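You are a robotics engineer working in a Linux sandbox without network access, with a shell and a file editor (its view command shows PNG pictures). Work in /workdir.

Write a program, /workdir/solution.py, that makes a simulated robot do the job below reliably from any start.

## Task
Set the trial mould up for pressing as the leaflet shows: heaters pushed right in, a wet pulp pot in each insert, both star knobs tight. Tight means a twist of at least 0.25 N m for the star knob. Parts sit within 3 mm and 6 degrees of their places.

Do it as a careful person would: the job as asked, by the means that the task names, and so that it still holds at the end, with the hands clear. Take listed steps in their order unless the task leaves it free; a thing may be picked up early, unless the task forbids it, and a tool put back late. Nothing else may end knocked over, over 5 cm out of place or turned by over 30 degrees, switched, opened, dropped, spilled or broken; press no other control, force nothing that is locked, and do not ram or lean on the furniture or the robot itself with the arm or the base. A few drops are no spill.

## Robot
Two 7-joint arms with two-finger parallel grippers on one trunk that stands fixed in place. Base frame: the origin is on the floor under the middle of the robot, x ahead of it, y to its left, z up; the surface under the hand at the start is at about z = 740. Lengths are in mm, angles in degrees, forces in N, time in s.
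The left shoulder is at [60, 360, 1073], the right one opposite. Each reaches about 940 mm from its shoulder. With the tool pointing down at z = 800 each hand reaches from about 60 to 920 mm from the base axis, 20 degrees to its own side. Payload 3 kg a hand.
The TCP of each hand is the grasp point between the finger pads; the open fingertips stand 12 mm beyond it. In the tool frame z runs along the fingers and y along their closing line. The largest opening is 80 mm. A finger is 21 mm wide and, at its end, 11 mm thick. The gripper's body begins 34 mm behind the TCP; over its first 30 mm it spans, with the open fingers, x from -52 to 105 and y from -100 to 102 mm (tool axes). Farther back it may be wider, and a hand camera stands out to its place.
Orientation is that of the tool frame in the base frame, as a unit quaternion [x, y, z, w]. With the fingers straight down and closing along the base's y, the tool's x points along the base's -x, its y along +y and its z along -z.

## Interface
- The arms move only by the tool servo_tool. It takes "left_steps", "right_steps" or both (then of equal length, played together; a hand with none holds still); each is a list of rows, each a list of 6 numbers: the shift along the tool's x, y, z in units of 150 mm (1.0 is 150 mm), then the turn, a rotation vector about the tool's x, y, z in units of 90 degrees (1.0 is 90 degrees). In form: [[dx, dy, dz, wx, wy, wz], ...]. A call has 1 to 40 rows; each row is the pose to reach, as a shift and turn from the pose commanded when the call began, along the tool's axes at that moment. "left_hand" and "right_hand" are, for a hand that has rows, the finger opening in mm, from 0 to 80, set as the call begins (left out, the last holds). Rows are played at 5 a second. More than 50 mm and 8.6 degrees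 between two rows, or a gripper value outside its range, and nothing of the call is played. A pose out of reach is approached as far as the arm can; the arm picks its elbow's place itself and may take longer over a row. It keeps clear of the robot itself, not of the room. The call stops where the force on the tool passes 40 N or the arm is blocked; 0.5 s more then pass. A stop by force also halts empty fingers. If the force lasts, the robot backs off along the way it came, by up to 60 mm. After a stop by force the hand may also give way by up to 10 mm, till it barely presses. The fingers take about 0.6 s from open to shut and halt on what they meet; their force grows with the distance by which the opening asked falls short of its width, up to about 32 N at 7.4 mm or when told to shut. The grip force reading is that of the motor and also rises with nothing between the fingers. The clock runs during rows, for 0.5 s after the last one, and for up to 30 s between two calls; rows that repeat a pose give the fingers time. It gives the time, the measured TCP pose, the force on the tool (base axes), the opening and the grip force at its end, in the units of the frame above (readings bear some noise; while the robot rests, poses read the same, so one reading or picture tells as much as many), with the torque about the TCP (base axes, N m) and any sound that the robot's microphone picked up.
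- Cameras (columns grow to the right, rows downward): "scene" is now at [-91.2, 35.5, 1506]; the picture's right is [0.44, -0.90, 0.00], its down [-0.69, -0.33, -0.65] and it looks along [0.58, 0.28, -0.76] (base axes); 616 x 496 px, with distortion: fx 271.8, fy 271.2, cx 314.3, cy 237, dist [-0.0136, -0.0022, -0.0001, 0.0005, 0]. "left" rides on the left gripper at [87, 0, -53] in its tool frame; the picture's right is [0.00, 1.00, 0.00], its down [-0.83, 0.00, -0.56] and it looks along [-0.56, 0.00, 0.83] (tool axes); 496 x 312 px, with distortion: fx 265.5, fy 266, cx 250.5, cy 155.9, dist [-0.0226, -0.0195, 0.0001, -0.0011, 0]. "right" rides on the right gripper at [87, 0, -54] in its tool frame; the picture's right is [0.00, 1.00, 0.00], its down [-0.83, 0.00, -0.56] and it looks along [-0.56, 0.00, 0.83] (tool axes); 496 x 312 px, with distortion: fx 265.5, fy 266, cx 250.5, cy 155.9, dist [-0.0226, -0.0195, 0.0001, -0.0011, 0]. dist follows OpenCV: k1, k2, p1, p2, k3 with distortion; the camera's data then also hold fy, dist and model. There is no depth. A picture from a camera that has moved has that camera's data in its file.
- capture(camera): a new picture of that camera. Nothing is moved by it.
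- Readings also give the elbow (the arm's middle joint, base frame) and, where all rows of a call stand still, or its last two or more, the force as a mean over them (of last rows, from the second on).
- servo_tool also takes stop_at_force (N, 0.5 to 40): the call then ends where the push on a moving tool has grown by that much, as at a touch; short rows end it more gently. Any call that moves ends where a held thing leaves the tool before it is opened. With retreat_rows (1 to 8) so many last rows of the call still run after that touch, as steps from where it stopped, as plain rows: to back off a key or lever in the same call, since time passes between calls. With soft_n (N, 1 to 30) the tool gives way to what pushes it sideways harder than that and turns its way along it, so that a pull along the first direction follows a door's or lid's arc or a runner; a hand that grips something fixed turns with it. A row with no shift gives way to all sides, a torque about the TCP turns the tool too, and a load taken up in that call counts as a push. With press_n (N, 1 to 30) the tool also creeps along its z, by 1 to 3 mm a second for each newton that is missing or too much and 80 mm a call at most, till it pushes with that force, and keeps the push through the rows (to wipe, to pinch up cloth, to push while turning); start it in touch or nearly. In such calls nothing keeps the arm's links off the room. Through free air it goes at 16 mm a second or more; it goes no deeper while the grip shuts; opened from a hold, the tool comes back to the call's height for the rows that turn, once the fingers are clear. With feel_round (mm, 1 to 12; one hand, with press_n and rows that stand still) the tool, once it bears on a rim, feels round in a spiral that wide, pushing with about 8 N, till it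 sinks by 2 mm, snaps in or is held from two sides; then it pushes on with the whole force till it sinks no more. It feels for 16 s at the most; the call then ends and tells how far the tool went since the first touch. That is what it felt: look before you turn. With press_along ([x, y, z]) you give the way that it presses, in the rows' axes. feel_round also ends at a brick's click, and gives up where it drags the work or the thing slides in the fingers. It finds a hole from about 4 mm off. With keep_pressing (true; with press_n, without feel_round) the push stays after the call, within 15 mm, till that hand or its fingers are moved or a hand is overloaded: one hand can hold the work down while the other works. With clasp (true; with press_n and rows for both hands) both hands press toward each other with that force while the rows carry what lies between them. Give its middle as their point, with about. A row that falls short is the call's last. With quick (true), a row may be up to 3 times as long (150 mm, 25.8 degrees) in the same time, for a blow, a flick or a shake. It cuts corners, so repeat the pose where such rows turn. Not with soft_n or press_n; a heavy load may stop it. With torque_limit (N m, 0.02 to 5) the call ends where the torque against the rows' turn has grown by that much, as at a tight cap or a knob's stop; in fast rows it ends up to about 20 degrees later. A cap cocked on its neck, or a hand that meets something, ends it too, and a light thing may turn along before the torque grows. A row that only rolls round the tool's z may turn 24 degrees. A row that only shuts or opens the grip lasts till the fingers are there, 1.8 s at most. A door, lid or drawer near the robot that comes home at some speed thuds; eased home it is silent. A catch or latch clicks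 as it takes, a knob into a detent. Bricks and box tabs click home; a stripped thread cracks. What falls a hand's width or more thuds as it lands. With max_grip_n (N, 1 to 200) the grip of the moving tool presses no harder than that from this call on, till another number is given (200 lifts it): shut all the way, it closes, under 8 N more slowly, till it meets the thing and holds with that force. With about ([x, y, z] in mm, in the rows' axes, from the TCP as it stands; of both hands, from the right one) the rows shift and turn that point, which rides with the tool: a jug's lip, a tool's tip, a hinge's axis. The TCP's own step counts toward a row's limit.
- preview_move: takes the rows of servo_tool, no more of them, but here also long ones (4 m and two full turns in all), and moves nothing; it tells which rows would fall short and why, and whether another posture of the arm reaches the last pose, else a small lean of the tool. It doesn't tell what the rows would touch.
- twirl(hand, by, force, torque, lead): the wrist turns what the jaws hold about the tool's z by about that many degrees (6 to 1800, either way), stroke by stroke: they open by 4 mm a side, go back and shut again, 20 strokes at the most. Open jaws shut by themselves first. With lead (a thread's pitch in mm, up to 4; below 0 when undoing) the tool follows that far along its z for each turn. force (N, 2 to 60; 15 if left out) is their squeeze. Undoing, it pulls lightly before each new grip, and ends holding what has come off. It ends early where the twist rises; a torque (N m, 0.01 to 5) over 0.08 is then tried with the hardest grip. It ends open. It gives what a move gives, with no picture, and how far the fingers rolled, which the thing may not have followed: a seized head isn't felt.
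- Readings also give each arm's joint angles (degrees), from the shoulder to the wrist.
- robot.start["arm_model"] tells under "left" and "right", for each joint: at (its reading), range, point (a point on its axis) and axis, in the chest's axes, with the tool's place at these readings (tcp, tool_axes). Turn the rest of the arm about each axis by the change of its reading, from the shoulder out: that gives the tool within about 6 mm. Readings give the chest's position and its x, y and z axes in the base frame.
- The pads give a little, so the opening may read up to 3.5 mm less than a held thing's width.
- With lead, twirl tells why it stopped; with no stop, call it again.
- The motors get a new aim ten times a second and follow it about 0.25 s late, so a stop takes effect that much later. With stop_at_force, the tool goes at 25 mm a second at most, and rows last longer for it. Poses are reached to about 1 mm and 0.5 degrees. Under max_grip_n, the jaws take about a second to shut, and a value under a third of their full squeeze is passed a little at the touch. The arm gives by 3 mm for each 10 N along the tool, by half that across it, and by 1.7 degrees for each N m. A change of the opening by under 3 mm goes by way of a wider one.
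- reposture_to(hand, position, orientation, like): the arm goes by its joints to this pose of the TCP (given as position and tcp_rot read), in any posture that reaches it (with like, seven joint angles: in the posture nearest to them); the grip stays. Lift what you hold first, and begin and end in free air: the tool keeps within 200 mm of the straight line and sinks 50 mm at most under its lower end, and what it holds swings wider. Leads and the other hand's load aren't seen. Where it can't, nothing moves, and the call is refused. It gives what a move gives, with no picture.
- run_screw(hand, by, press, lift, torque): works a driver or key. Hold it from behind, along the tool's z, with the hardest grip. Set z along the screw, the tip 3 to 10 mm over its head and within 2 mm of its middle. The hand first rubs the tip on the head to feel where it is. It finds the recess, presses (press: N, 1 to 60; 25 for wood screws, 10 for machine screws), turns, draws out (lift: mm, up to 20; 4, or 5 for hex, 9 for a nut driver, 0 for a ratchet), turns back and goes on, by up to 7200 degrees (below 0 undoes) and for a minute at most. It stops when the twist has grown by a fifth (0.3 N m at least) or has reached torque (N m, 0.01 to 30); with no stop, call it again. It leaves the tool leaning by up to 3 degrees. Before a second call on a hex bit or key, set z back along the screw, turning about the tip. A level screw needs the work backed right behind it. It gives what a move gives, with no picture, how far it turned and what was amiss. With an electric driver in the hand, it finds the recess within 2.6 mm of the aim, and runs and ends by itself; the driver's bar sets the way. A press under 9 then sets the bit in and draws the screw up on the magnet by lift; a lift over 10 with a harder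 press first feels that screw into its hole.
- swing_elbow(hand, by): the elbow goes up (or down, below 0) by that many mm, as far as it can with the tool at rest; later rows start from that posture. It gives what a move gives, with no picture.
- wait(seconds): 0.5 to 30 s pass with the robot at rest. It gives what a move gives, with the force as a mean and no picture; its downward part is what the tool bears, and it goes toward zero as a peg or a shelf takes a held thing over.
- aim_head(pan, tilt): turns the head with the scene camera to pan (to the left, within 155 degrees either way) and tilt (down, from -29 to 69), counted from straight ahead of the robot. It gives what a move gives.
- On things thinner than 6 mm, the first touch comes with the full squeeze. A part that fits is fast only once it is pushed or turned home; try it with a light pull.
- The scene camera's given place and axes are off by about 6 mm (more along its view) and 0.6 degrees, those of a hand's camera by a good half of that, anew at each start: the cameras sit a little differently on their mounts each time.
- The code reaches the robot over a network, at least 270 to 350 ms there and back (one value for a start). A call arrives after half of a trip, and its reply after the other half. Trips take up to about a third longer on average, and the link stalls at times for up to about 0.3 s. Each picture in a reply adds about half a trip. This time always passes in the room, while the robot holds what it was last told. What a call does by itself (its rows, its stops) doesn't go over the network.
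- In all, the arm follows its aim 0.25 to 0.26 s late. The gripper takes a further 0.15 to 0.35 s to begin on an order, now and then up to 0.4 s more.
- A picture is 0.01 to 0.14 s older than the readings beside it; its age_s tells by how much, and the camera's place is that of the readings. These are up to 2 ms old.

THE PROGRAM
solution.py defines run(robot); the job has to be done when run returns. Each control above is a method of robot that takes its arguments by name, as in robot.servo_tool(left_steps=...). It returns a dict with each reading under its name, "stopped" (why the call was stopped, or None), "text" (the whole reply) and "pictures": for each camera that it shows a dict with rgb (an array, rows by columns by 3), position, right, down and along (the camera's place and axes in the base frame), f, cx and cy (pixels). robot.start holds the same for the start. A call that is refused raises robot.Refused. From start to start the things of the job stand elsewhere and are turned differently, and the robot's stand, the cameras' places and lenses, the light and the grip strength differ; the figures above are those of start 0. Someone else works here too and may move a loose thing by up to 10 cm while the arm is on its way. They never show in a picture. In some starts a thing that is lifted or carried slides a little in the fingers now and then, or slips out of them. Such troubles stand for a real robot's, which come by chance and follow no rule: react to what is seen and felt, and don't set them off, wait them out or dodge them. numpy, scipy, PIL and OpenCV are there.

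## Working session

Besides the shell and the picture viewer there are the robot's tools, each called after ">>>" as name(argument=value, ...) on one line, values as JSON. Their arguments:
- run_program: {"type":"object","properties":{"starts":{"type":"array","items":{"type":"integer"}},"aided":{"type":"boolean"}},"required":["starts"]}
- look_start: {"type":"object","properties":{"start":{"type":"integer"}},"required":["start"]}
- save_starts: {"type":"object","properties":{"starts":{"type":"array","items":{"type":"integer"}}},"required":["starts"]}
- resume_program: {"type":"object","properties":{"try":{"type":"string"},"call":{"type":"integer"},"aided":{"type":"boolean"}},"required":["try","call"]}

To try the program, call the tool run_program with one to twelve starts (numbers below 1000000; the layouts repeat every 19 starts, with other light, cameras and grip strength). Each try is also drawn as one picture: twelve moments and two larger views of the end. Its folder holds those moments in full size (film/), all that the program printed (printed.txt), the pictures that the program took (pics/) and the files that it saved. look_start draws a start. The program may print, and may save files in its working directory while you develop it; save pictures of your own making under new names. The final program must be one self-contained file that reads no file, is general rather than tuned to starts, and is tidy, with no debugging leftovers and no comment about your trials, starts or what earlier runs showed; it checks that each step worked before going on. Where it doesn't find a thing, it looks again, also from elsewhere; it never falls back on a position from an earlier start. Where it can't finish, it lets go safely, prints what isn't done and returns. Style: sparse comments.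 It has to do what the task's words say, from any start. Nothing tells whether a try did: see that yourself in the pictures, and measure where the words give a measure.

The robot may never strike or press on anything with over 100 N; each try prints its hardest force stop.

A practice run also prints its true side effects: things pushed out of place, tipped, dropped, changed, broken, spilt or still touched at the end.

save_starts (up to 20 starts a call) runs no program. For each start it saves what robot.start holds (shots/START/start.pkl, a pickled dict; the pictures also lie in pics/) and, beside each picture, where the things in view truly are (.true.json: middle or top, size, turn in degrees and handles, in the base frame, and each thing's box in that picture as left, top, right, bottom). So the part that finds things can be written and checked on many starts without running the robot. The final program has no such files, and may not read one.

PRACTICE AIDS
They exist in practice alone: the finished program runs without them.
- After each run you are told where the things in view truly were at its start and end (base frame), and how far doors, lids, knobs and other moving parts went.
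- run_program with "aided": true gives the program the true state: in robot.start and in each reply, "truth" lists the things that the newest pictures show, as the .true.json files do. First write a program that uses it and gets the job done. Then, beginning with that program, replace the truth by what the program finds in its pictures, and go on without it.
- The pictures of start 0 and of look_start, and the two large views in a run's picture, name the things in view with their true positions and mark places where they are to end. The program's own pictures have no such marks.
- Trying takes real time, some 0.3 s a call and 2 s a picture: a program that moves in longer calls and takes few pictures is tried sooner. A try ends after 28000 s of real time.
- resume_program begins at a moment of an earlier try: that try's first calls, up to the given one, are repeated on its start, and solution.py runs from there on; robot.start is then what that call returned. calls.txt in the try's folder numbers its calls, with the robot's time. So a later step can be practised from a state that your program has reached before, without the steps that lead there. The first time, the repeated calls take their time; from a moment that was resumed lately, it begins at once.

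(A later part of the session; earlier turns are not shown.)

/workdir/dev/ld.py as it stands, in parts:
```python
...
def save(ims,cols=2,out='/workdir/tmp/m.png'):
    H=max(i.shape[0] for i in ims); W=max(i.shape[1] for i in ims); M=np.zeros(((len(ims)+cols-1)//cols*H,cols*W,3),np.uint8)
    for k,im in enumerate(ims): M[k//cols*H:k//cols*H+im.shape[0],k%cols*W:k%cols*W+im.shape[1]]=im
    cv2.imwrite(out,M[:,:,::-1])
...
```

>>> run_program(starts=[2000,2004,2006,2008,2009,2011,2012,2014,2015,2016,2018,2021])

```text
start 2000: the program ran to its end; ended at 1160 s after 327 calls; force stops 0; side effects: none; picture: runs/064_start2000/film.png
truly, at the start (base frame, mm): cartridge heater middle [423.0, 38.0, 764.0], turned -100.0 degrees; cavity insert middle [411.0, 327.0, 760.0], turned 149.0 degrees; wet pulp pot middle [488.0, 440.0, 756.0], turned -82.0 degrees; cartridge heater middle [413.0, -19.0, 764.0], turned -100.0 degrees; cavity insert middle [394.0, 446.0, 760.0], turned 118.0 degrees; wet pulp pot middle [564.0, 476.0, 756.0], turned -116.0 degrees; cartridge heater middle [403.0, -76.0, 764.0], turned -100.0 degrees; cavity insert middle [381.0, 635.0, 760.0], turned -178.0 degrees; wet pulp pot middle [578.0, 602.0, 756.0], turned 9.0 degrees; heat sensor middle [672.0, 97.0, 759.0], turned 75.0 degrees; punch plate middle [707.0, 523.0, 759.0], turned 80.0 degrees; stop sleeve middle [518.0, 70.0, 758.0], turned 26.0 degrees; stop sleeve middle [380.0, 170.0, 758.0], turned 42.0 degrees; star knob middle [615.0, -71.0, 749.0], turned 93.0 degrees; star knob middle [659.0, -144.0, 749.0], turned 132.0 degrees; mould base middle [555.0, 250.0, 794.0], turned -90.0 degrees
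truly, at the end (base frame, mm): cartridge heater middle [527.0, 314.0, 764.0], turned -90.0 degrees; cavity insert middle [555.0, 250.0, 800.0], turned -147.0 degrees; wet pulp pot middle [555.0, 250.0, 810.0], turned -82.0 degrees; cartridge heater middle [527.0, 250.0, 764.0], turned -90.0 degrees; cavity insert middle [555.0, 314.0, 800.0], turned 122.0 degrees; wet pulp pot middle [554.0, 185.0, 810.0], turned -105.0 degrees; cartridge heater middle [527.0, 186.0, 764.0], turned -90.0 degrees; cavity insert middle [555.0, 185.0, 800.0], turned -178.0 degrees; wet pulp pot middle [554.0, 314.0, 810.0], turned -21.0 degrees; heat sensor middle [516.0, 218.0, 800.0], turned 6.0 degrees; punch plate middle [555.0, 250.0, 818.0], turned 90.0 degrees; stop sleeve middle [554.0, 360.0, 810.0], turned -113.0 degrees; stop sleeve middle [555.0, 140.0, 810.0], turned 43.0 degrees; star knob middle [555.0, 140.0, 846.0], turned 63.0 degrees; star knob middle [555.0, 360.0, 846.0], turned -5.0 degrees; white plate rest middle [654.0, 492.0, 758.0], turned -90.0 degrees
The mould is set up for pressing.

start 2004: the program ran to its end; ended at 1211 s after 321 calls; force stops 0; side effects: none; picture: runs/064_start2004/film.png
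truly, at the start (base frame, mm): cartridge heater middle [549.0, -43.0, 764.0], turned -86.0 degrees; cavity insert middle [531.0, 310.0, 760.0], turned 82.0 degrees; wet pulp pot middle [572.0, 430.0, 756.0], turned -100.0 degrees; cartridge heater middle [553.0, -101.0, 764.0], turned -86.0 degrees; cavity insert middle [484.0, 413.0, 760.0], turned 42.0 degrees; wet pulp pot middle [488.0, 564.0, 756.0], turned -85.0 degrees; cartridge heater middle [558.0, -158.0, 764.0], turned -86.0 degrees; cavity insert middle [547.0, 645.0, 760.0], turned -67.0 degrees; wet pulp pot middle [703.0, 647.0, 756.0], turned -169.0 degrees; heat sensor middle [651.0, -158.0, 759.0], turned -158.0 degrees; punch plate middle [759.0, 432.0, 763.0], turned -177.0 degrees; stop sleeve middle [470.0, 88.0, 758.0], turned 81.0 degrees; stop sleeve middle [790.0, 217.0, 758.0], turned -113.0 degrees; star knob middle [709.0, -281.0, 749.0], turned -38.0 degrees; star knob middle [833.0, -241.0, 749.0], turned -69.0 degrees; white sensor block middle [545.0, -260.0, 749.0], turned -90.0 degrees
truly, at the end (base frame, mm): cartridge heater middle [627.0, 214.0, 764.0], turned -90.0 degrees; cavity insert middle [655.0, 150.0, 800.0], turned 71.0 degrees; wet pulp pot middle [655.0, 151.0, 810.0], turned -139.0 degrees; cartridge heater middle [627.0, 150.0, 764.0], turned -90.0 degrees; cavity insert middle [655.0, 214.0, 800.0], turned 62.0 degrees; wet pulp pot middle [654.0, 85.0, 810.0], turned -85.0 degrees; cartridge heater middle [627.0, 86.0, 764.0], turned -90.0 degrees; cavity insert middle [655.0, 86.0, 800.0], turned -53.0 degrees; wet pulp pot middle [655.0, 213.0, 810.0], turned -168.0 degrees; heat sensor middle [616.0, 119.0, 800.0], turned 142.0 degrees; punch plate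 middle [655.0, 150.0, 818.0], turned 90.0 degrees; stop sleeve middle [655.0, 40.0, 810.0], turned 81.0 degrees; stop sleeve middle [655.0, 260.0, 810.0], turned -45.0 degrees; star knob middle [655.0, 40.0, 846.0], turned -30.0 degrees; star knob middle [655.0, 260.0, 846.0], turned 128.0 degrees; white sensor block middle [545.0, -260.0, 749.0], turned -90.0 degrees
The mould is set up for pressing.

start 2006: the program ran to its end; ended at 1243 s after 335 calls; force stops 0; side effects: none; picture: runs/064_start2006/film.png
truly, at the start (base frame, mm): cartridge heater middle [585.0, -98.0, 764.0], turned -101.0 degrees; cavity insert middle [450.0, 201.0, 760.0], turned 24.0 degrees; wet pulp pot middle [515.0, 346.0, 756.0], turned -29.0 degrees; cartridge heater middle [573.0, -155.0, 764.0], turned -101.0 degrees; cavity insert middle [462.0, 444.0, 760.0], turned 39.0 degrees; wet pulp pot middle [560.0, 448.0, 756.0], turned 60.0 degrees; cartridge heater middle [562.0, -212.0, 764.0], turned -101.0 degrees; cavity insert middle [433.0, 595.0, 760.0], turned 72.0 degrees; wet pulp pot middle [554.0, 581.0, 756.0], turned -168.0 degrees; heat sensor middle [702.0, -73.0, 759.0], turned -55.0 degrees; punch plate middle [705.0, 376.0, 767.0], turned -102.0 degrees; stop sleeve middle [731.0, -136.0, 758.0], turned -40.0 degrees; stop sleeve middle [787.0, -21.0, 758.0], turned -74.0 degrees; star knob middle [734.0, -371.0, 749.0], turned -84.0 degrees; star knob middle [571.0, -308.0, 749.0], turned 101.0 degrees; white sensor block middle [495.0, -310.0, 749.0], turned -90.0 degrees
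truly, at the end (base frame, mm): cartridge heater middle [577.0, 36.0, 764.0], turned -90.0 degrees; cavity insert middle [605.0, 100.0, 800.0], turned -6.0 degrees; wet pulp pot middle [605.0, 36.0, 810.0], turned -29.0 degrees; cartridge heater middle [577.0, 100.0, 764.0], turned -90.0 degrees; cavity insert middle [605.0, 164.0, 800.0], turned 39.0 degrees; wet pulp pot middle [605.0, 100.0, 810.0], turned 59.0 degrees; cartridge heater middle [577.0, 164.0, 764.0], turned -90.0 degrees; cavity insert middle [605.0, 36.0, 800.0], turned 73.0 degrees; wet pulp pot middle [605.0, 164.0, 810.0], turned -167.0 degrees; heat sensor middle [566.0, 69.0, 800.0], turned -55.0 degrees; punch plate middle [605.0, 100.0, 818.0], turned -90.0 degrees; stop sleeve middle [605.0, -10.0, 810.0], turned -42.0 degrees; stop sleeve middle [605.0, 210.0, 810.0], turned -75.0 degrees; star knob middle [605.0, -10.0, 846.0], turned -89.0 degrees; star knob middle [605.0, 210.0, 846.0], turned 20.0 degrees; white sensor block middle [495.0, -310.0, 749.0], turned -90.0 degrees
The mould is set up for pressing.

start 2008: the program ran to its end; ended at 1597 s after 525 calls; force stops 0; side effects: none; picture: runs/064_start2008/film.png
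truly, at the start (base frame, mm): cartridge heater middle [343.0, 37.0, 764.0], turned -73.0 degrees; cavity insert middle [356.0, 238.0, 760.0], turned 99.0 degrees; wet pulp pot middle [401.0, 321.0, 756.0], turned -122.0 degrees; cartridge heater middle [360.0, -18.0, 764.0], turned -73.0 degrees; cavity insert middle [320.0, 443.0, 760.0], turned 178.0 degrees; wet pulp pot middle [451.0, 476.0, 756.0], turned -111.0 degrees; cartridge heater middle [377.0, -74.0, 764.0], turned -73.0 degrees; cavity insert middle [339.0, 536.0, 760.0], turned -123.0 degrees; wet pulp pot middle [464.0, 605.0, 756.0], turned 138.0 degrees; heat sensor middle [663.0, -324.0, 759.0], turned 37.0 degrees; punch plate middle [647.0, 513.0, 760.0], turned -76.0 degrees; stop sleeve middle [633.0, -64.0, 758.0], turned -179.0 degrees; stop sleeve middle [607.0, -5.0, 758.0], turned 21.0 degrees; star knob middle [497.0, -316.0, 749.0], turned -172.0 degrees; star knob middle [704.0, -148.0, 749.0], turned 87.0 degrees; white sensor block middle [395.0, -260.0, 749.0], turned -90.0 degrees
truly, at the end (base frame, mm): cartridge heater middle [477.0, 150.0, 764.0], turned -90.0 degrees; cavity insert middle [505.0, 86.0, 800.0], turned -12.0 degrees; wet pulp pot middle [506.0, 213.0, 810.0], turned -122.0 degrees; cartridge heater middle [477.0, 86.0, 764.0], turned -90.0 degrees; cavity insert middle [505.0, 214.0, 800.0], turned -144.0 degrees; wet pulp pot middle [506.0, 85.0, 810.0], turned -109.0 degrees; cartridge heater middle [477.0, 214.0, 764.0], turned -90.0 degrees; cavity insert middle [505.0, 150.0, 800.0], turned -78.0 degrees; wet pulp pot middle [505.0, 150.0, 810.0], turned 137.0 degrees; heat sensor middle [466.0, 118.0, 800.0], turned 35.0 degrees; punch plate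 middle [505.0, 150.0, 818.0], turned -90.0 degrees; stop sleeve middle [505.0, 40.0, 810.0], turned -179.0 degrees; stop sleeve middle [505.0, 260.0, 810.0], turned 111.0 degrees; star knob middle [505.0, 40.0, 846.0], turned -158.0 degrees; star knob middle [505.0, 260.0, 846.0], turned 105.0 degrees; white sensor block middle [395.0, -260.0, 749.0], turned -90.0 degrees
Setback: the insert slipped from the fingers.
Setback: the pot slipped from the fingers.
Setback: the pot slipped from the fingers.
The mould is set up for pressing.

start 2009: the program ran to its end; ended at 1191 s after 346 calls; force stops 0; side effects: none; picture: runs/064_start2009/film.png
truly, at the start (base frame, mm): cartridge heater middle [383.0, -120.0, 764.0], turned -99.0 degrees; cavity insert middle [380.0, 323.0, 760.0], turned -76.0 degrees; wet pulp pot middle [353.0, 207.0, 756.0], turned -94.0 degrees; cartridge heater middle [374.0, -177.0, 764.0], turned -99.0 degrees; cavity insert middle [325.0, 413.0, 760.0], turned -56.0 degrees; wet pulp pot middle [422.0, 396.0, 756.0], turned -93.0 degrees; cartridge heater middle [365.0, -235.0, 764.0], turned -99.0 degrees; cavity insert middle [348.0, 590.0, 760.0], turned -94.0 degrees; wet pulp pot middle [463.0, 557.0, 756.0], turned 6.0 degrees; heat sensor middle [691.0, -183.0, 759.0], turned -20.0 degrees; punch plate middle [626.0, 475.0, 763.0], turned -123.0 degrees; stop sleeve middle [542.0, -114.0, 758.0], turned 56.0 degrees; stop sleeve middle [521.0, -249.0, 758.0], turned -148.0 degrees; star knob middle [395.0, -391.0, 749.0], turned 7.0 degrees; star knob middle [752.0, -326.0, 749.0], turned -35.0 degrees; mould leaflet middle [779.0, 103.0, 873.0], turned -74.0 degrees
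truly, at the end (base frame, mm): cartridge heater middle [477.0, 164.0, 764.0], turned -90.0 degrees; cavity insert middle [505.0, 100.0, 800.0], turned -76.0 degrees; wet pulp pot middle [504.0, 163.0, 810.0], turned 66.0 degrees; cartridge heater middle [477.0, 100.0, 764.0], turned -90.0 degrees; cavity insert middle [505.0, 164.0, 800.0], turned -12.0 degrees; wet pulp pot middle [505.0, 99.0, 810.0], turned -95.0 degrees; cartridge heater middle [477.0, 36.0, 764.0], turned -90.0 degrees; cavity insert middle [505.0, 36.0, 800.0], turned -96.0 degrees; wet pulp pot middle [505.0, 35.0, 810.0], turned 18.0 degrees; heat sensor middle [466.0, 68.0, 800.0], turned -10.0 degrees; punch plate middle [505.0, 100.0, 818.0], turned -90.0 degrees; stop sleeve middle [505.0, 210.0, 810.0], turned 56.0 degrees; stop sleeve middle [505.0, -10.0, 810.0], turned -147.0 degrees; star knob middle [505.0, 210.0, 846.0], turned 16.0 degrees; star knob middle [505.0, -10.0, 846.0], turned -39.0 degrees; white sensor block middle [395.0, -310.0, 749.0], turned -90.0 degrees
The mould is set up for pressing.

start 2011: the program ran to its end; ended at 1207 s after 330 calls; force stops 0; side effects: none; picture: runs/064_start2011/film.png
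truly, at the start (base frame, mm): cartridge heater middle [399.0, -58.0, 764.0], turned -103.0 degrees; cavity insert middle [336.0, 330.0, 760.0], turned -113.0 degrees; wet pulp pot middle [463.0, 352.0, 756.0], turned -136.0 degrees; cartridge heater middle [385.0, -115.0, 764.0], turned -103.0 degrees; cavity insert middle [337.0, 440.0, 760.0], turned 22.0 degrees; wet pulp pot middle [476.0, 438.0, 756.0], turned -64.0 degrees; cartridge heater middle [372.0, -171.0, 764.0], turned -103.0 degrees; cavity insert middle [476.0, 523.0, 760.0], turned 83.0 degrees; wet pulp pot middle [486.0, 650.0, 756.0], turned 76.0 degrees; heat sensor middle [438.0, -366.0, 759.0], turned -95.0 degrees; punch plate middle [618.0, 127.0, 760.0], turned -88.0 degrees; stop sleeve middle [676.0, -185.0, 758.0], turned 128.0 degrees; stop sleeve middle [555.0, -195.0, 758.0], turned -107.0 degrees; star knob middle [470.0, -309.0, 749.0], turned 104.0 degrees; star knob middle [616.0, -124.0, 749.0], turned -140.0 degrees; mould base middle [505.0, 150.0, 794.0], turned -90.0 degrees
truly, at the end (base frame, mm): cartridge heater middle [477.0, 214.0, 764.0], turned -90.0 degrees; cavity insert middle [505.0, 151.0, 800.0], turned -112.0 degrees; wet pulp pot middle [505.0, 86.0, 810.0], turned -136.0 degrees; cartridge heater middle [477.0, 150.0, 764.0], turned -90.0 degrees; cavity insert middle [505.0, 213.0, 800.0], turned 22.0 degrees; wet pulp pot middle [505.0, 151.0, 810.0], turned -62.0 degrees; cartridge heater middle [477.0, 86.0, 764.0], turned -90.0 degrees; cavity insert middle [505.0, 86.0, 800.0], turned 73.0 degrees; wet pulp pot middle [505.0, 213.0, 810.0], turned 75.0 degrees; heat sensor middle [466.0, 119.0, 800.0], turned -96.0 degrees; punch plate middle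 [505.0, 150.0, 818.0], turned -90.0 degrees; stop sleeve middle [505.0, 260.0, 810.0], turned 130.0 degrees; stop sleeve middle [505.0, 41.0, 810.0], turned -107.0 degrees; star knob middle [505.0, 40.0, 846.0], turned 112.0 degrees; star knob middle [505.0, 260.0, 846.0], turned -134.0 degrees; white sensor block middle [395.0, -260.0, 749.0], turned -90.0 degrees
The mould is set up for pressing.

start 2012: the program ran to its end; ended at 1373 s after 382 calls; force stops 0; side effects: none; picture: runs/064_start2012/film.png
truly, at the start (base frame, mm): cartridge heater middle [404.0, 98.0, 764.0], turned -86.0 degrees; cavity insert middle [431.0, 392.0, 760.0], turned -17.0 degrees; wet pulp pot middle [427.0, 306.0, 756.0], turned -139.0 degrees; cartridge heater middle [408.0, 40.0, 764.0], turned -86.0 degrees; cavity insert middle [380.0, 528.0, 760.0], turned -90.0 degrees; wet pulp pot middle [580.0, 423.0, 756.0], turned 6.0 degrees; cartridge heater middle [412.0, -18.0, 764.0], turned -86.0 degrees; cavity insert middle [393.0, 677.0, 760.0], turned 157.0 degrees; wet pulp pot middle [537.0, 575.0, 756.0], turned 133.0 degrees; heat sensor middle [784.0, -76.0, 759.0], turned 117.0 degrees; punch plate middle [653.0, 639.0, 766.0], turned 93.0 degrees; stop sleeve middle [637.0, -73.0, 758.0], turned 24.0 degrees; stop sleeve middle [539.0, -297.0, 758.0], turned -39.0 degrees; star knob middle [562.0, -180.0, 749.0], turned -94.0 degrees; star knob middle [577.0, -107.0, 749.0], turned -53.0 degrees; white sensor block middle [445.0, -210.0, 749.0], turned -90.0 degrees
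truly, at the end (base frame, mm): cartridge heater middle [527.0, 264.0, 764.0], turned -90.0 degrees; cavity insert middle [555.0, 201.0, 800.0], turned -16.0 degrees; wet pulp pot middle [555.0, 264.0, 810.0], turned -90.0 degrees; cartridge heater middle [527.0, 200.0, 764.0], turned -90.0 degrees; cavity insert middle [556.0, 264.0, 800.0], turned -90.0 degrees; wet pulp pot middle [555.0, 136.0, 810.0], turned 7.0 degrees; cartridge heater middle [527.0, 136.0, 764.0], turned -90.0 degrees; cavity insert middle [555.0, 135.0, 800.0], turned 159.0 degrees; wet pulp pot middle [555.0, 201.0, 810.0], turned 100.0 degrees; heat sensor middle [516.0, 168.0, 800.0], turned 48.0 degrees; punch plate middle [555.0, 200.0, 818.0], turned 90.0 degrees; stop sleeve middle [555.0, 310.0, 810.0], turned 34.0 degrees; stop sleeve middle [555.0, 90.0, 810.0], turned -44.0 degrees; star knob middle [555.0, 310.0, 846.0], turned -92.0 degrees; star knob middle [555.0, 90.0, 846.0], turned -41.0 degrees; white sensor block middle [445.0, -210.0, 749.0], turned -90.0 degrees
Setback: the pot slipped from the fingers.
The mould is set up for pressing.

start 2014: the program ran to its end; ended at 1424 s after 414 calls; force stops 0; side effects: none; picture: runs/064_start2014/film.png
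truly, at the start (base frame, mm): cartridge heater middle [463.0, 113.0, 764.0], turned -87.0 degrees; cavity insert middle [333.0, 572.0, 760.0], turned 122.0 degrees; wet pulp pot middle [496.0, 511.0, 756.0], turned 90.0 degrees; cartridge heater middle [466.0, 55.0, 764.0], turned -87.0 degrees; cavity insert middle [416.0, 480.0, 760.0], turned -67.0 degrees; wet pulp pot middle [544.0, 593.0, 756.0], turned -65.0 degrees; cartridge heater middle [469.0, -3.0, 764.0], turned -87.0 degrees; cavity insert middle [381.0, 657.0, 760.0], turned -101.0 degrees; wet pulp pot middle [494.0, 688.0, 756.0], turned -79.0 degrees; heat sensor middle [548.0, 98.0, 759.0], turned 91.0 degrees; punch plate middle [697.0, 592.0, 760.0], turned -90.0 degrees; stop sleeve middle [603.0, 135.0, 758.0], turned -39.0 degrees; stop sleeve middle [359.0, 182.0, 758.0], turned -174.0 degrees; star knob middle [748.0, -55.0, 749.0], turned 158.0 degrees; star knob middle [571.0, -83.0, 749.0], turned 114.0 degrees; mould base middle [555.0, 300.0, 794.0], turned -90.0 degrees
truly, at the end (base frame, mm): cartridge heater middle [527.0, 364.0, 764.0], turned -90.0 degrees; cavity insert middle [555.0, 364.0, 800.0], turned 123.0 degrees; wet pulp pot middle [554.0, 236.0, 810.0], turned 90.0 degrees; cartridge heater middle [527.0, 300.0, 764.0], turned 90.0 degrees; cavity insert middle [555.0, 300.0, 800.0], turned -169.0 degrees; wet pulp pot middle [555.0, 364.0, 810.0], turned -125.0 degrees; cartridge heater middle [527.0, 236.0, 764.0], turned -90.0 degrees; cavity insert middle [554.0, 236.0, 800.0], turned -101.0 degrees; wet pulp pot middle [554.0, 300.0, 810.0], turned -77.0 degrees; heat sensor middle [516.0, 268.0, 800.0], turned 176.0 degrees; punch plate middle [555.0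, 300.0, 818.0], turned -90.0 degrees; stop sleeve middle [554.0, 410.0, 810.0], turned -39.0 degrees; stop sleeve middle [555.0, 190.0, 810.0], turned -174.0 degrees; star knob middle [555.0, 410.0, 846.0], turned -72.0 degrees; star knob middle [555.0, 190.0, 846.0], turned 128.0 degrees; white plate rest middle [620.0, 600.0, 758.0], turned -90.0 degrees
Setback: the heater slipped from the fingers.
Setback: the insert slipped from the fingers.
Setback: the insert slipped from the fingers.
The mould is set up for pressing.

start 2015: the program ran to its end; ended at 1273 s after 352 calls; force stops 0; side effects: none; picture: runs/064_start2015/film.png
truly, at the start (base frame, mm): cartridge heater middle [536.0, -7.0, 764.0], turned -55.0 degrees; cavity insert middle [461.0, 432.0, 760.0], turned -23.0 degrees; wet pulp pot middle [475.0, 312.0, 756.0], turned -50.0 degrees; cartridge heater middle [569.0, -55.0, 764.0], turned -55.0 degrees; cavity insert middle [460.0, 507.0, 760.0], turned -90.0 degrees; wet pulp pot middle [571.0, 420.0, 756.0], turned -58.0 degrees; cartridge heater middle [603.0, -102.0, 764.0], turned -55.0 degrees; cavity insert middle [431.0, 596.0, 760.0], turned -33.0 degrees; wet pulp pot middle [552.0, 627.0, 756.0], turned -67.0 degrees; heat sensor middle [432.0, 161.0, 759.0], turned 98.0 degrees; punch plate middle [630.0, 637.0, 758.0], turned -82.0 degrees; stop sleeve middle [494.0, 167.0, 758.0], turned 18.0 degrees; stop sleeve middle [741.0, -95.0, 758.0], turned 96.0 degrees; star knob middle [574.0, -259.0, 749.0], turned -144.0 degrees; star knob middle [827.0, -118.0, 749.0], turned -69.0 degrees; mould base middle [605.0, 200.0, 794.0], turned -90.0 degrees
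truly, at the end (base frame, mm): cartridge heater middle [577.0, 264.0, 764.0], turned -90.0 degrees; cavity insert middle [605.0, 200.0, 800.0], turned -22.0 degrees; wet pulp pot middle [605.0, 199.0, 810.0], turned -50.0 degrees; cartridge heater middle [577.0, 200.0, 764.0], turned -90.0 degrees; cavity insert middle [605.0, 264.0, 800.0], turned -120.0 degrees; wet pulp pot middle [605.0, 136.0, 810.0], turned -57.0 degrees; cartridge heater middle [577.0, 136.0, 764.0], turned -90.0 degrees; cavity insert middle [605.0, 136.0, 800.0], turned -34.0 degrees; wet pulp pot middle [605.0, 263.0, 810.0], turned -27.0 degrees; heat sensor middle [565.0, 168.0, 800.0], turned 98.0 degrees; punch plate middle [605.0, 200.0, 818.0], turned -90.0 degrees; stop sleeve middle [605.0, 90.0, 810.0], turned 18.0 degrees; stop sleeve middle [605.0, 310.0, 810.0], turned -48.0 degrees; star knob middle [605.0, 90.0, 846.0], turned -135.0 degrees; star knob middle [605.0, 310.0, 846.0], turned -9.0 degrees; white sensor block middle [495.0, -210.0, 749.0], turned -90.0 degrees
The mould is set up for pressing.

start 2016: the program ran to its end; ended at 1615 s after 489 calls; force stops 1, the hardest at 40 N; side effects: none; picture: runs/064_start2016/film.png
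truly, at the start (base frame, mm): cartridge heater middle [482.0, -78.0, 764.0], turned -96.0 degrees; cavity insert middle [491.0, 305.0, 760.0], turned 119.0 degrees; wet pulp pot middle [465.0, 191.0, 756.0], turned 164.0 degrees; cartridge heater middle [476.0, -135.0, 764.0], turned -96.0 degrees; cavity insert middle [443.0, 507.0, 760.0], turned 170.0 degrees; wet pulp pot middle [569.0, 461.0, 756.0], turned -20.0 degrees; cartridge heater middle [470.0, -193.0, 764.0], turned -96.0 degrees; cavity insert middle [480.0, 597.0, 760.0], turned 169.0 degrees; wet pulp pot middle [601.0, 576.0, 756.0], turned -80.0 degrees; heat sensor middle [733.0, -219.0, 759.0], turned 54.0 degrees; punch plate middle [746.0, 460.0, 763.0], turned 86.0 degrees; stop sleeve middle [459.0, -318.0, 758.0], turned 75.0 degrees; stop sleeve middle [648.0, -73.0, 758.0], turned 118.0 degrees; star knob middle [635.0, -363.0, 749.0], turned -147.0 degrees; star knob middle [766.0, -272.0, 749.0], turned -149.0 degrees; white sensor block middle [495.0, -260.0, 749.0], turned -90.0 degrees
truly, at the end (base frame, mm): cartridge heater middle [577.0, 86.0, 764.0], turned -90.0 degrees; cavity insert middle [605.0, 86.0, 800.0], turned 101.0 degrees; wet pulp pot middle [604.0, 214.0, 810.0], turned 165.0 degrees; cartridge heater middle [577.0, 150.0, 764.0], turned -90.0 degrees; cavity insert middle [605.0, 150.0, 800.0], turned 169.0 degrees; wet pulp pot middle [605.0, 86.0, 810.0], turned -20.0 degrees; cartridge heater middle [577.0, 214.0, 764.0], turned -90.0 degrees; cavity insert middle [605.0, 213.0, 800.0], turned -65.0 degrees; wet pulp pot middle [605.0, 150.0, 810.0], turned -78.0 degrees; heat sensor middle [566.0, 119.0, 800.0], turned 55.0 degrees; punch plate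 middle [605.0, 150.0, 818.0], turned 90.0 degrees; stop sleeve middle [605.0, 40.0, 810.0], turned 75.0 degrees; stop sleeve middle [605.0, 260.0, 810.0], turned 159.0 degrees; star knob middle [605.0, 260.0, 846.0], turned 141.0 degrees; star knob middle [605.0, 40.0, 846.0], turned -136.0 degrees; white sensor block middle [495.0, -260.0, 749.0], turned -90.0 degrees
Setback: the heater slipped from the fingers.
Setback: the insert doesn't go home.
Setback: the pot slipped from the fingers.
Setback: the star knob slipped from the fingers.
The mould is set up for pressing.

start 2018: the program ran to its end; ended at 1430 s after 413 calls; force stops 0; side effects: none; picture: runs/064_start2018/film.png
truly, at the start (base frame, mm): cartridge heater middle [334.0, -52.0, 764.0], turned -91.0 degrees; cavity insert middle [377.0, 169.0, 760.0], turned -6.0 degrees; wet pulp pot middle [455.0, 282.0, 756.0], turned 93.0 degrees; cartridge heater middle [333.0, -110.0, 764.0], turned -91.0 degrees; cavity insert middle [347.0, 388.0, 760.0], turned 98.0 degrees; wet pulp pot middle [421.0, 483.0, 756.0], turned -14.0 degrees; cartridge heater middle [332.0, -168.0, 764.0], turned -91.0 degrees; cavity insert middle [301.0, 504.0, 760.0], turned 98.0 degrees; wet pulp pot middle [416.0, 564.0, 756.0], turned 102.0 degrees; heat sensor middle [311.0, -315.0, 759.0], turned 165.0 degrees; punch plate middle [634.0, 348.0, 760.0], turned 95.0 degrees; stop sleeve middle [545.0, -125.0, 758.0], turned 19.0 degrees; stop sleeve middle [627.0, 60.0, 758.0], turned -86.0 degrees; star knob middle [482.0, -271.0, 749.0], turned 137.0 degrees; star knob middle [654.0, -217.0, 749.0], turned -7.0 degrees; mould base middle [505.0, 100.0, 794.0], turned -90.0 degrees
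truly, at the end (base frame, mm): cartridge heater middle [477.0, 164.0, 764.0], turned -90.0 degrees; cavity insert middle [505.0, 37.0, 800.0], turned 159.0 degrees; wet pulp pot middle [505.0, 100.0, 810.0], turned 82.0 degrees; cartridge heater middle [477.0, 100.0, 764.0], turned -90.0 degrees; cavity insert middle [505.0, 165.0, 800.0], turned 88.0 degrees; wet pulp pot middle [505.0, 165.0, 810.0], turned -15.0 degrees; cartridge heater middle [477.0, 36.0, 764.0], turned -90.0 degrees; cavity insert middle [505.0, 100.0, 800.0], turned 103.0 degrees; wet pulp pot middle [504.0, 36.0, 810.0], turned 102.0 degrees; heat sensor middle [466.0, 68.0, 800.0], turned 166.0 degrees; punch plate middle [505.0, 100.0, 818.0], turned 90.0 degrees; stop sleeve middle [505.0, -10.0, 810.0], turned 19.0 degrees; stop sleeve middle [505.0, 211.0, 810.0], turned -175.0 degrees; star knob middle [505.0, -10.0, 846.0], turned 151.0 degrees; star knob middle [505.0, 210.0, 846.0], turned -3.0 degrees; white sensor block middle [395.0, -310.0, 749.0], turned -90.0 degrees
Setback: the insert slipped from the fingers.
Setback: the insert slipped from the fingers.
The mould is set up for pressing.

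start 2021: the program ran to its end; ended at 1180 s after 325 calls; force stops 0; side effects: none; picture: runs/064_start2021/film.png
truly, at the start (base frame, mm): cartridge heater middle [416.0, -25.0, 764.0], turned -94.0 degrees; cavity insert middle [366.0, 368.0, 760.0], turned -52.0 degrees; wet pulp pot middle [482.0, 402.0, 756.0], turned -38.0 degrees; cartridge heater middle [412.0, -83.0, 764.0], turned -94.0 degrees; cavity insert middle [317.0, 496.0, 760.0], turned 169.0 degrees; wet pulp pot middle [484.0, 518.0, 756.0], turned -130.0 degrees; cartridge heater middle [408.0, -141.0, 764.0], turned -94.0 degrees; cavity insert middle [328.0, 665.0, 760.0], turned 110.0 degrees; wet pulp pot middle [455.0, 651.0, 756.0], turned 34.0 degrees; heat sensor middle [518.0, -148.0, 759.0], turned -56.0 degrees; punch plate middle [648.0, 469.0, 760.0], turned -90.0 degrees; stop sleeve middle [354.0, 213.0, 758.0], turned 177.0 degrees; stop sleeve middle [318.0, 49.0, 758.0], turned 36.0 degrees; star knob middle [464.0, -240.0, 749.0], turned 122.0 degrees; star knob middle [574.0, -266.0, 749.0], turned -178.0 degrees; mould base middle [505.0, 200.0, 794.0], turned -90.0 degrees
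truly, at the end (base frame, mm): cartridge heater middle [477.0, 200.0, 764.0], turned -90.0 degrees; cavity insert middle [505.0, 200.0, 800.0], turned -62.0 degrees; wet pulp pot middle [505.0, 200.0, 810.0], turned -75.0 degrees; cartridge heater middle [477.0, 136.0, 764.0], turned -90.0 degrees; cavity insert middle [505.0, 264.0, 800.0], turned 129.0 degrees; wet pulp pot middle [505.0, 264.0, 810.0], turned -180.0 degrees; cartridge heater middle [477.0, 264.0, 764.0], turned -90.0 degrees; cavity insert middle [505.0, 135.0, 800.0], turned 110.0 degrees; wet pulp pot middle [505.0, 135.0, 810.0], turned 34.0 degrees; heat sensor middle [466.0, 168.0, 800.0], turned 106.0 degrees; punch plate middle [505.0, 200.0, 818.0], turned -90.0 degrees; stop sleeve middle [505.0, 310.0, 810.0], turned -92.0 degrees; stop sleeve middle [505.0, 91.0, 810.0], turned 36.0 degrees; star knob middle [505.0, 310.0, 846.0], turned 107.0 degrees; star knob middle [505.0, 90.0, 846.0], turned 177.0 degrees; white plate rest middle [570.0, 500.0, 758.0], turned -90.0 degrees
The mould is set up for pressing.
```

```bash
cd /workdir && python3 - <<'E'
from PIL import Image, ImageDraw
import glob
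runs=sorted(glob.glob('runs/064_start*'))
m=Image.new('RGB',(496*3,312*4))
for i,r in enumerate(runs):
    f=sorted(glob.glob(r+'/pics/*.png'),key=lambda s:int(s.split('/')[-1].split('_')[0]))[-1]
    im=Image.open(f).convert('RGB'); ImageDraw.Draw(im).text((4,4),r[-4:],fill=(255,255,0)); m.paste(im,((i%3)*496,(i//3)*312))
m.save('tmp/m.png')
E
grep -v "s servo_tool$\|s capture$\|s reposture_to$\|s twirl$" runs/064_start2016/calls.txt | head; cmp solution.py old/final_064.py && cmp solution.py runs/064_start2016/solution.py && echo same
```

```text
same
```

View /workdir/tmp/m.png

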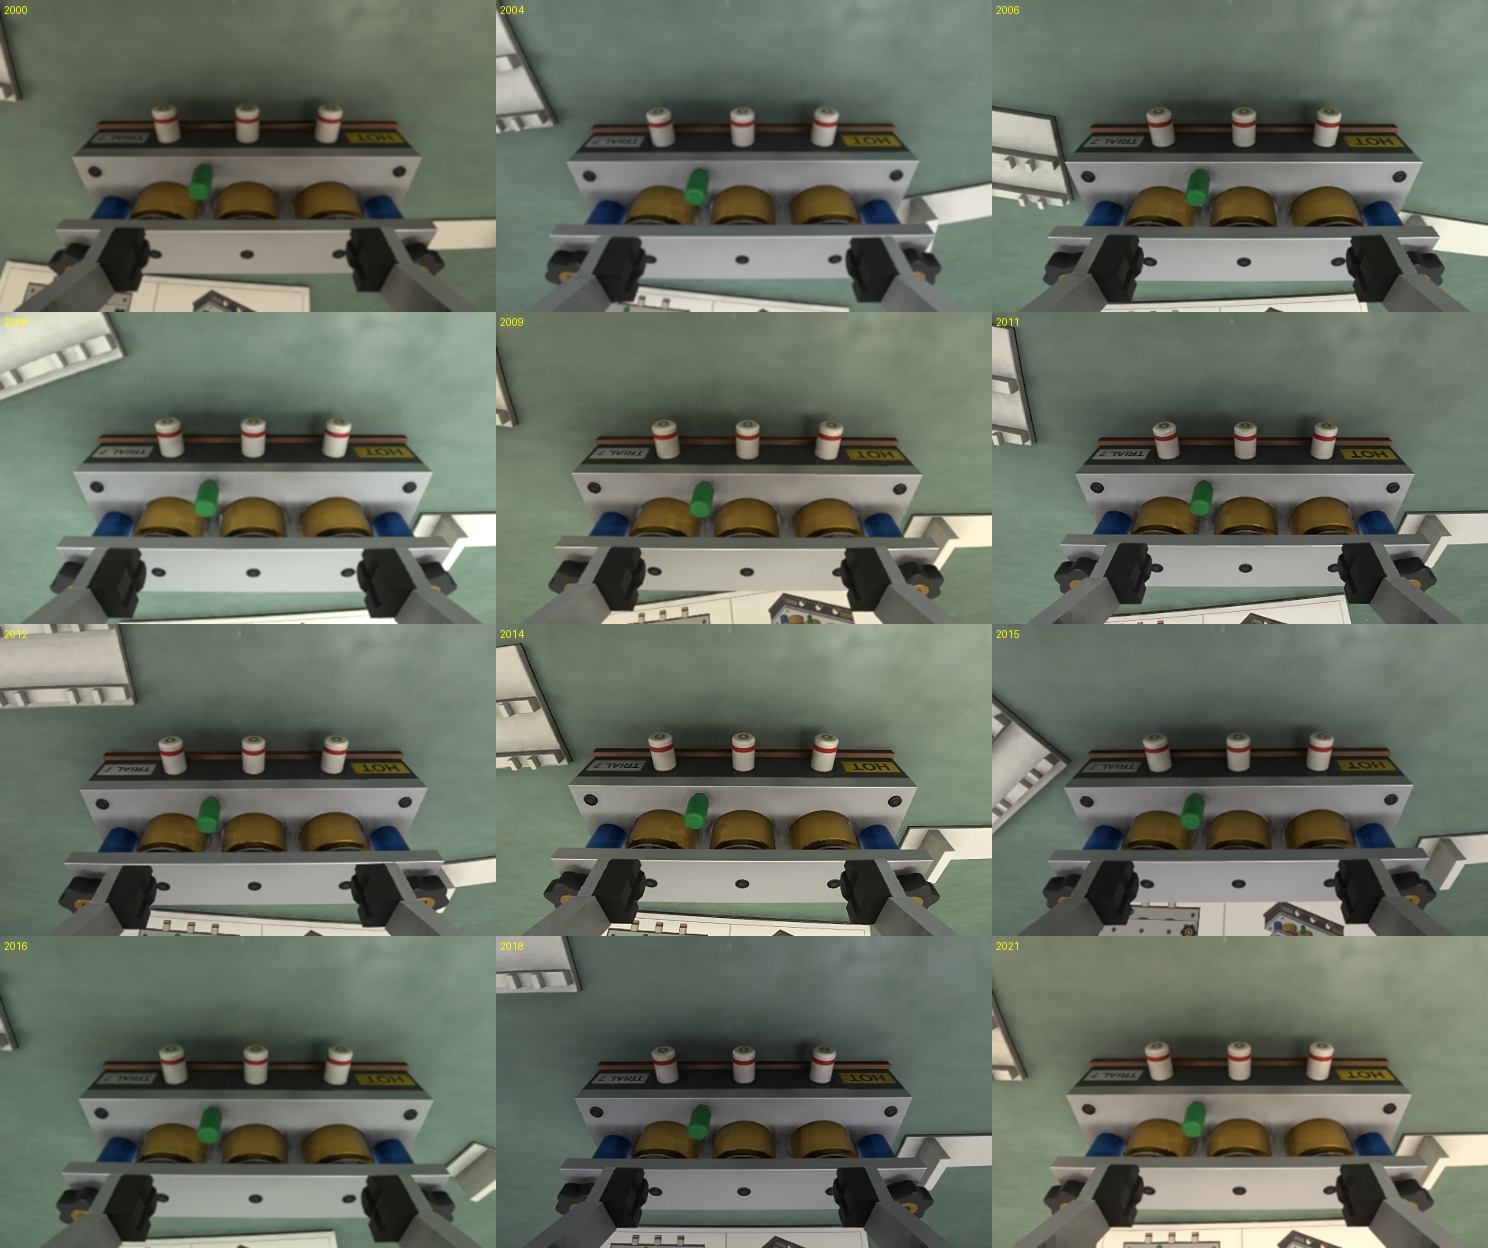

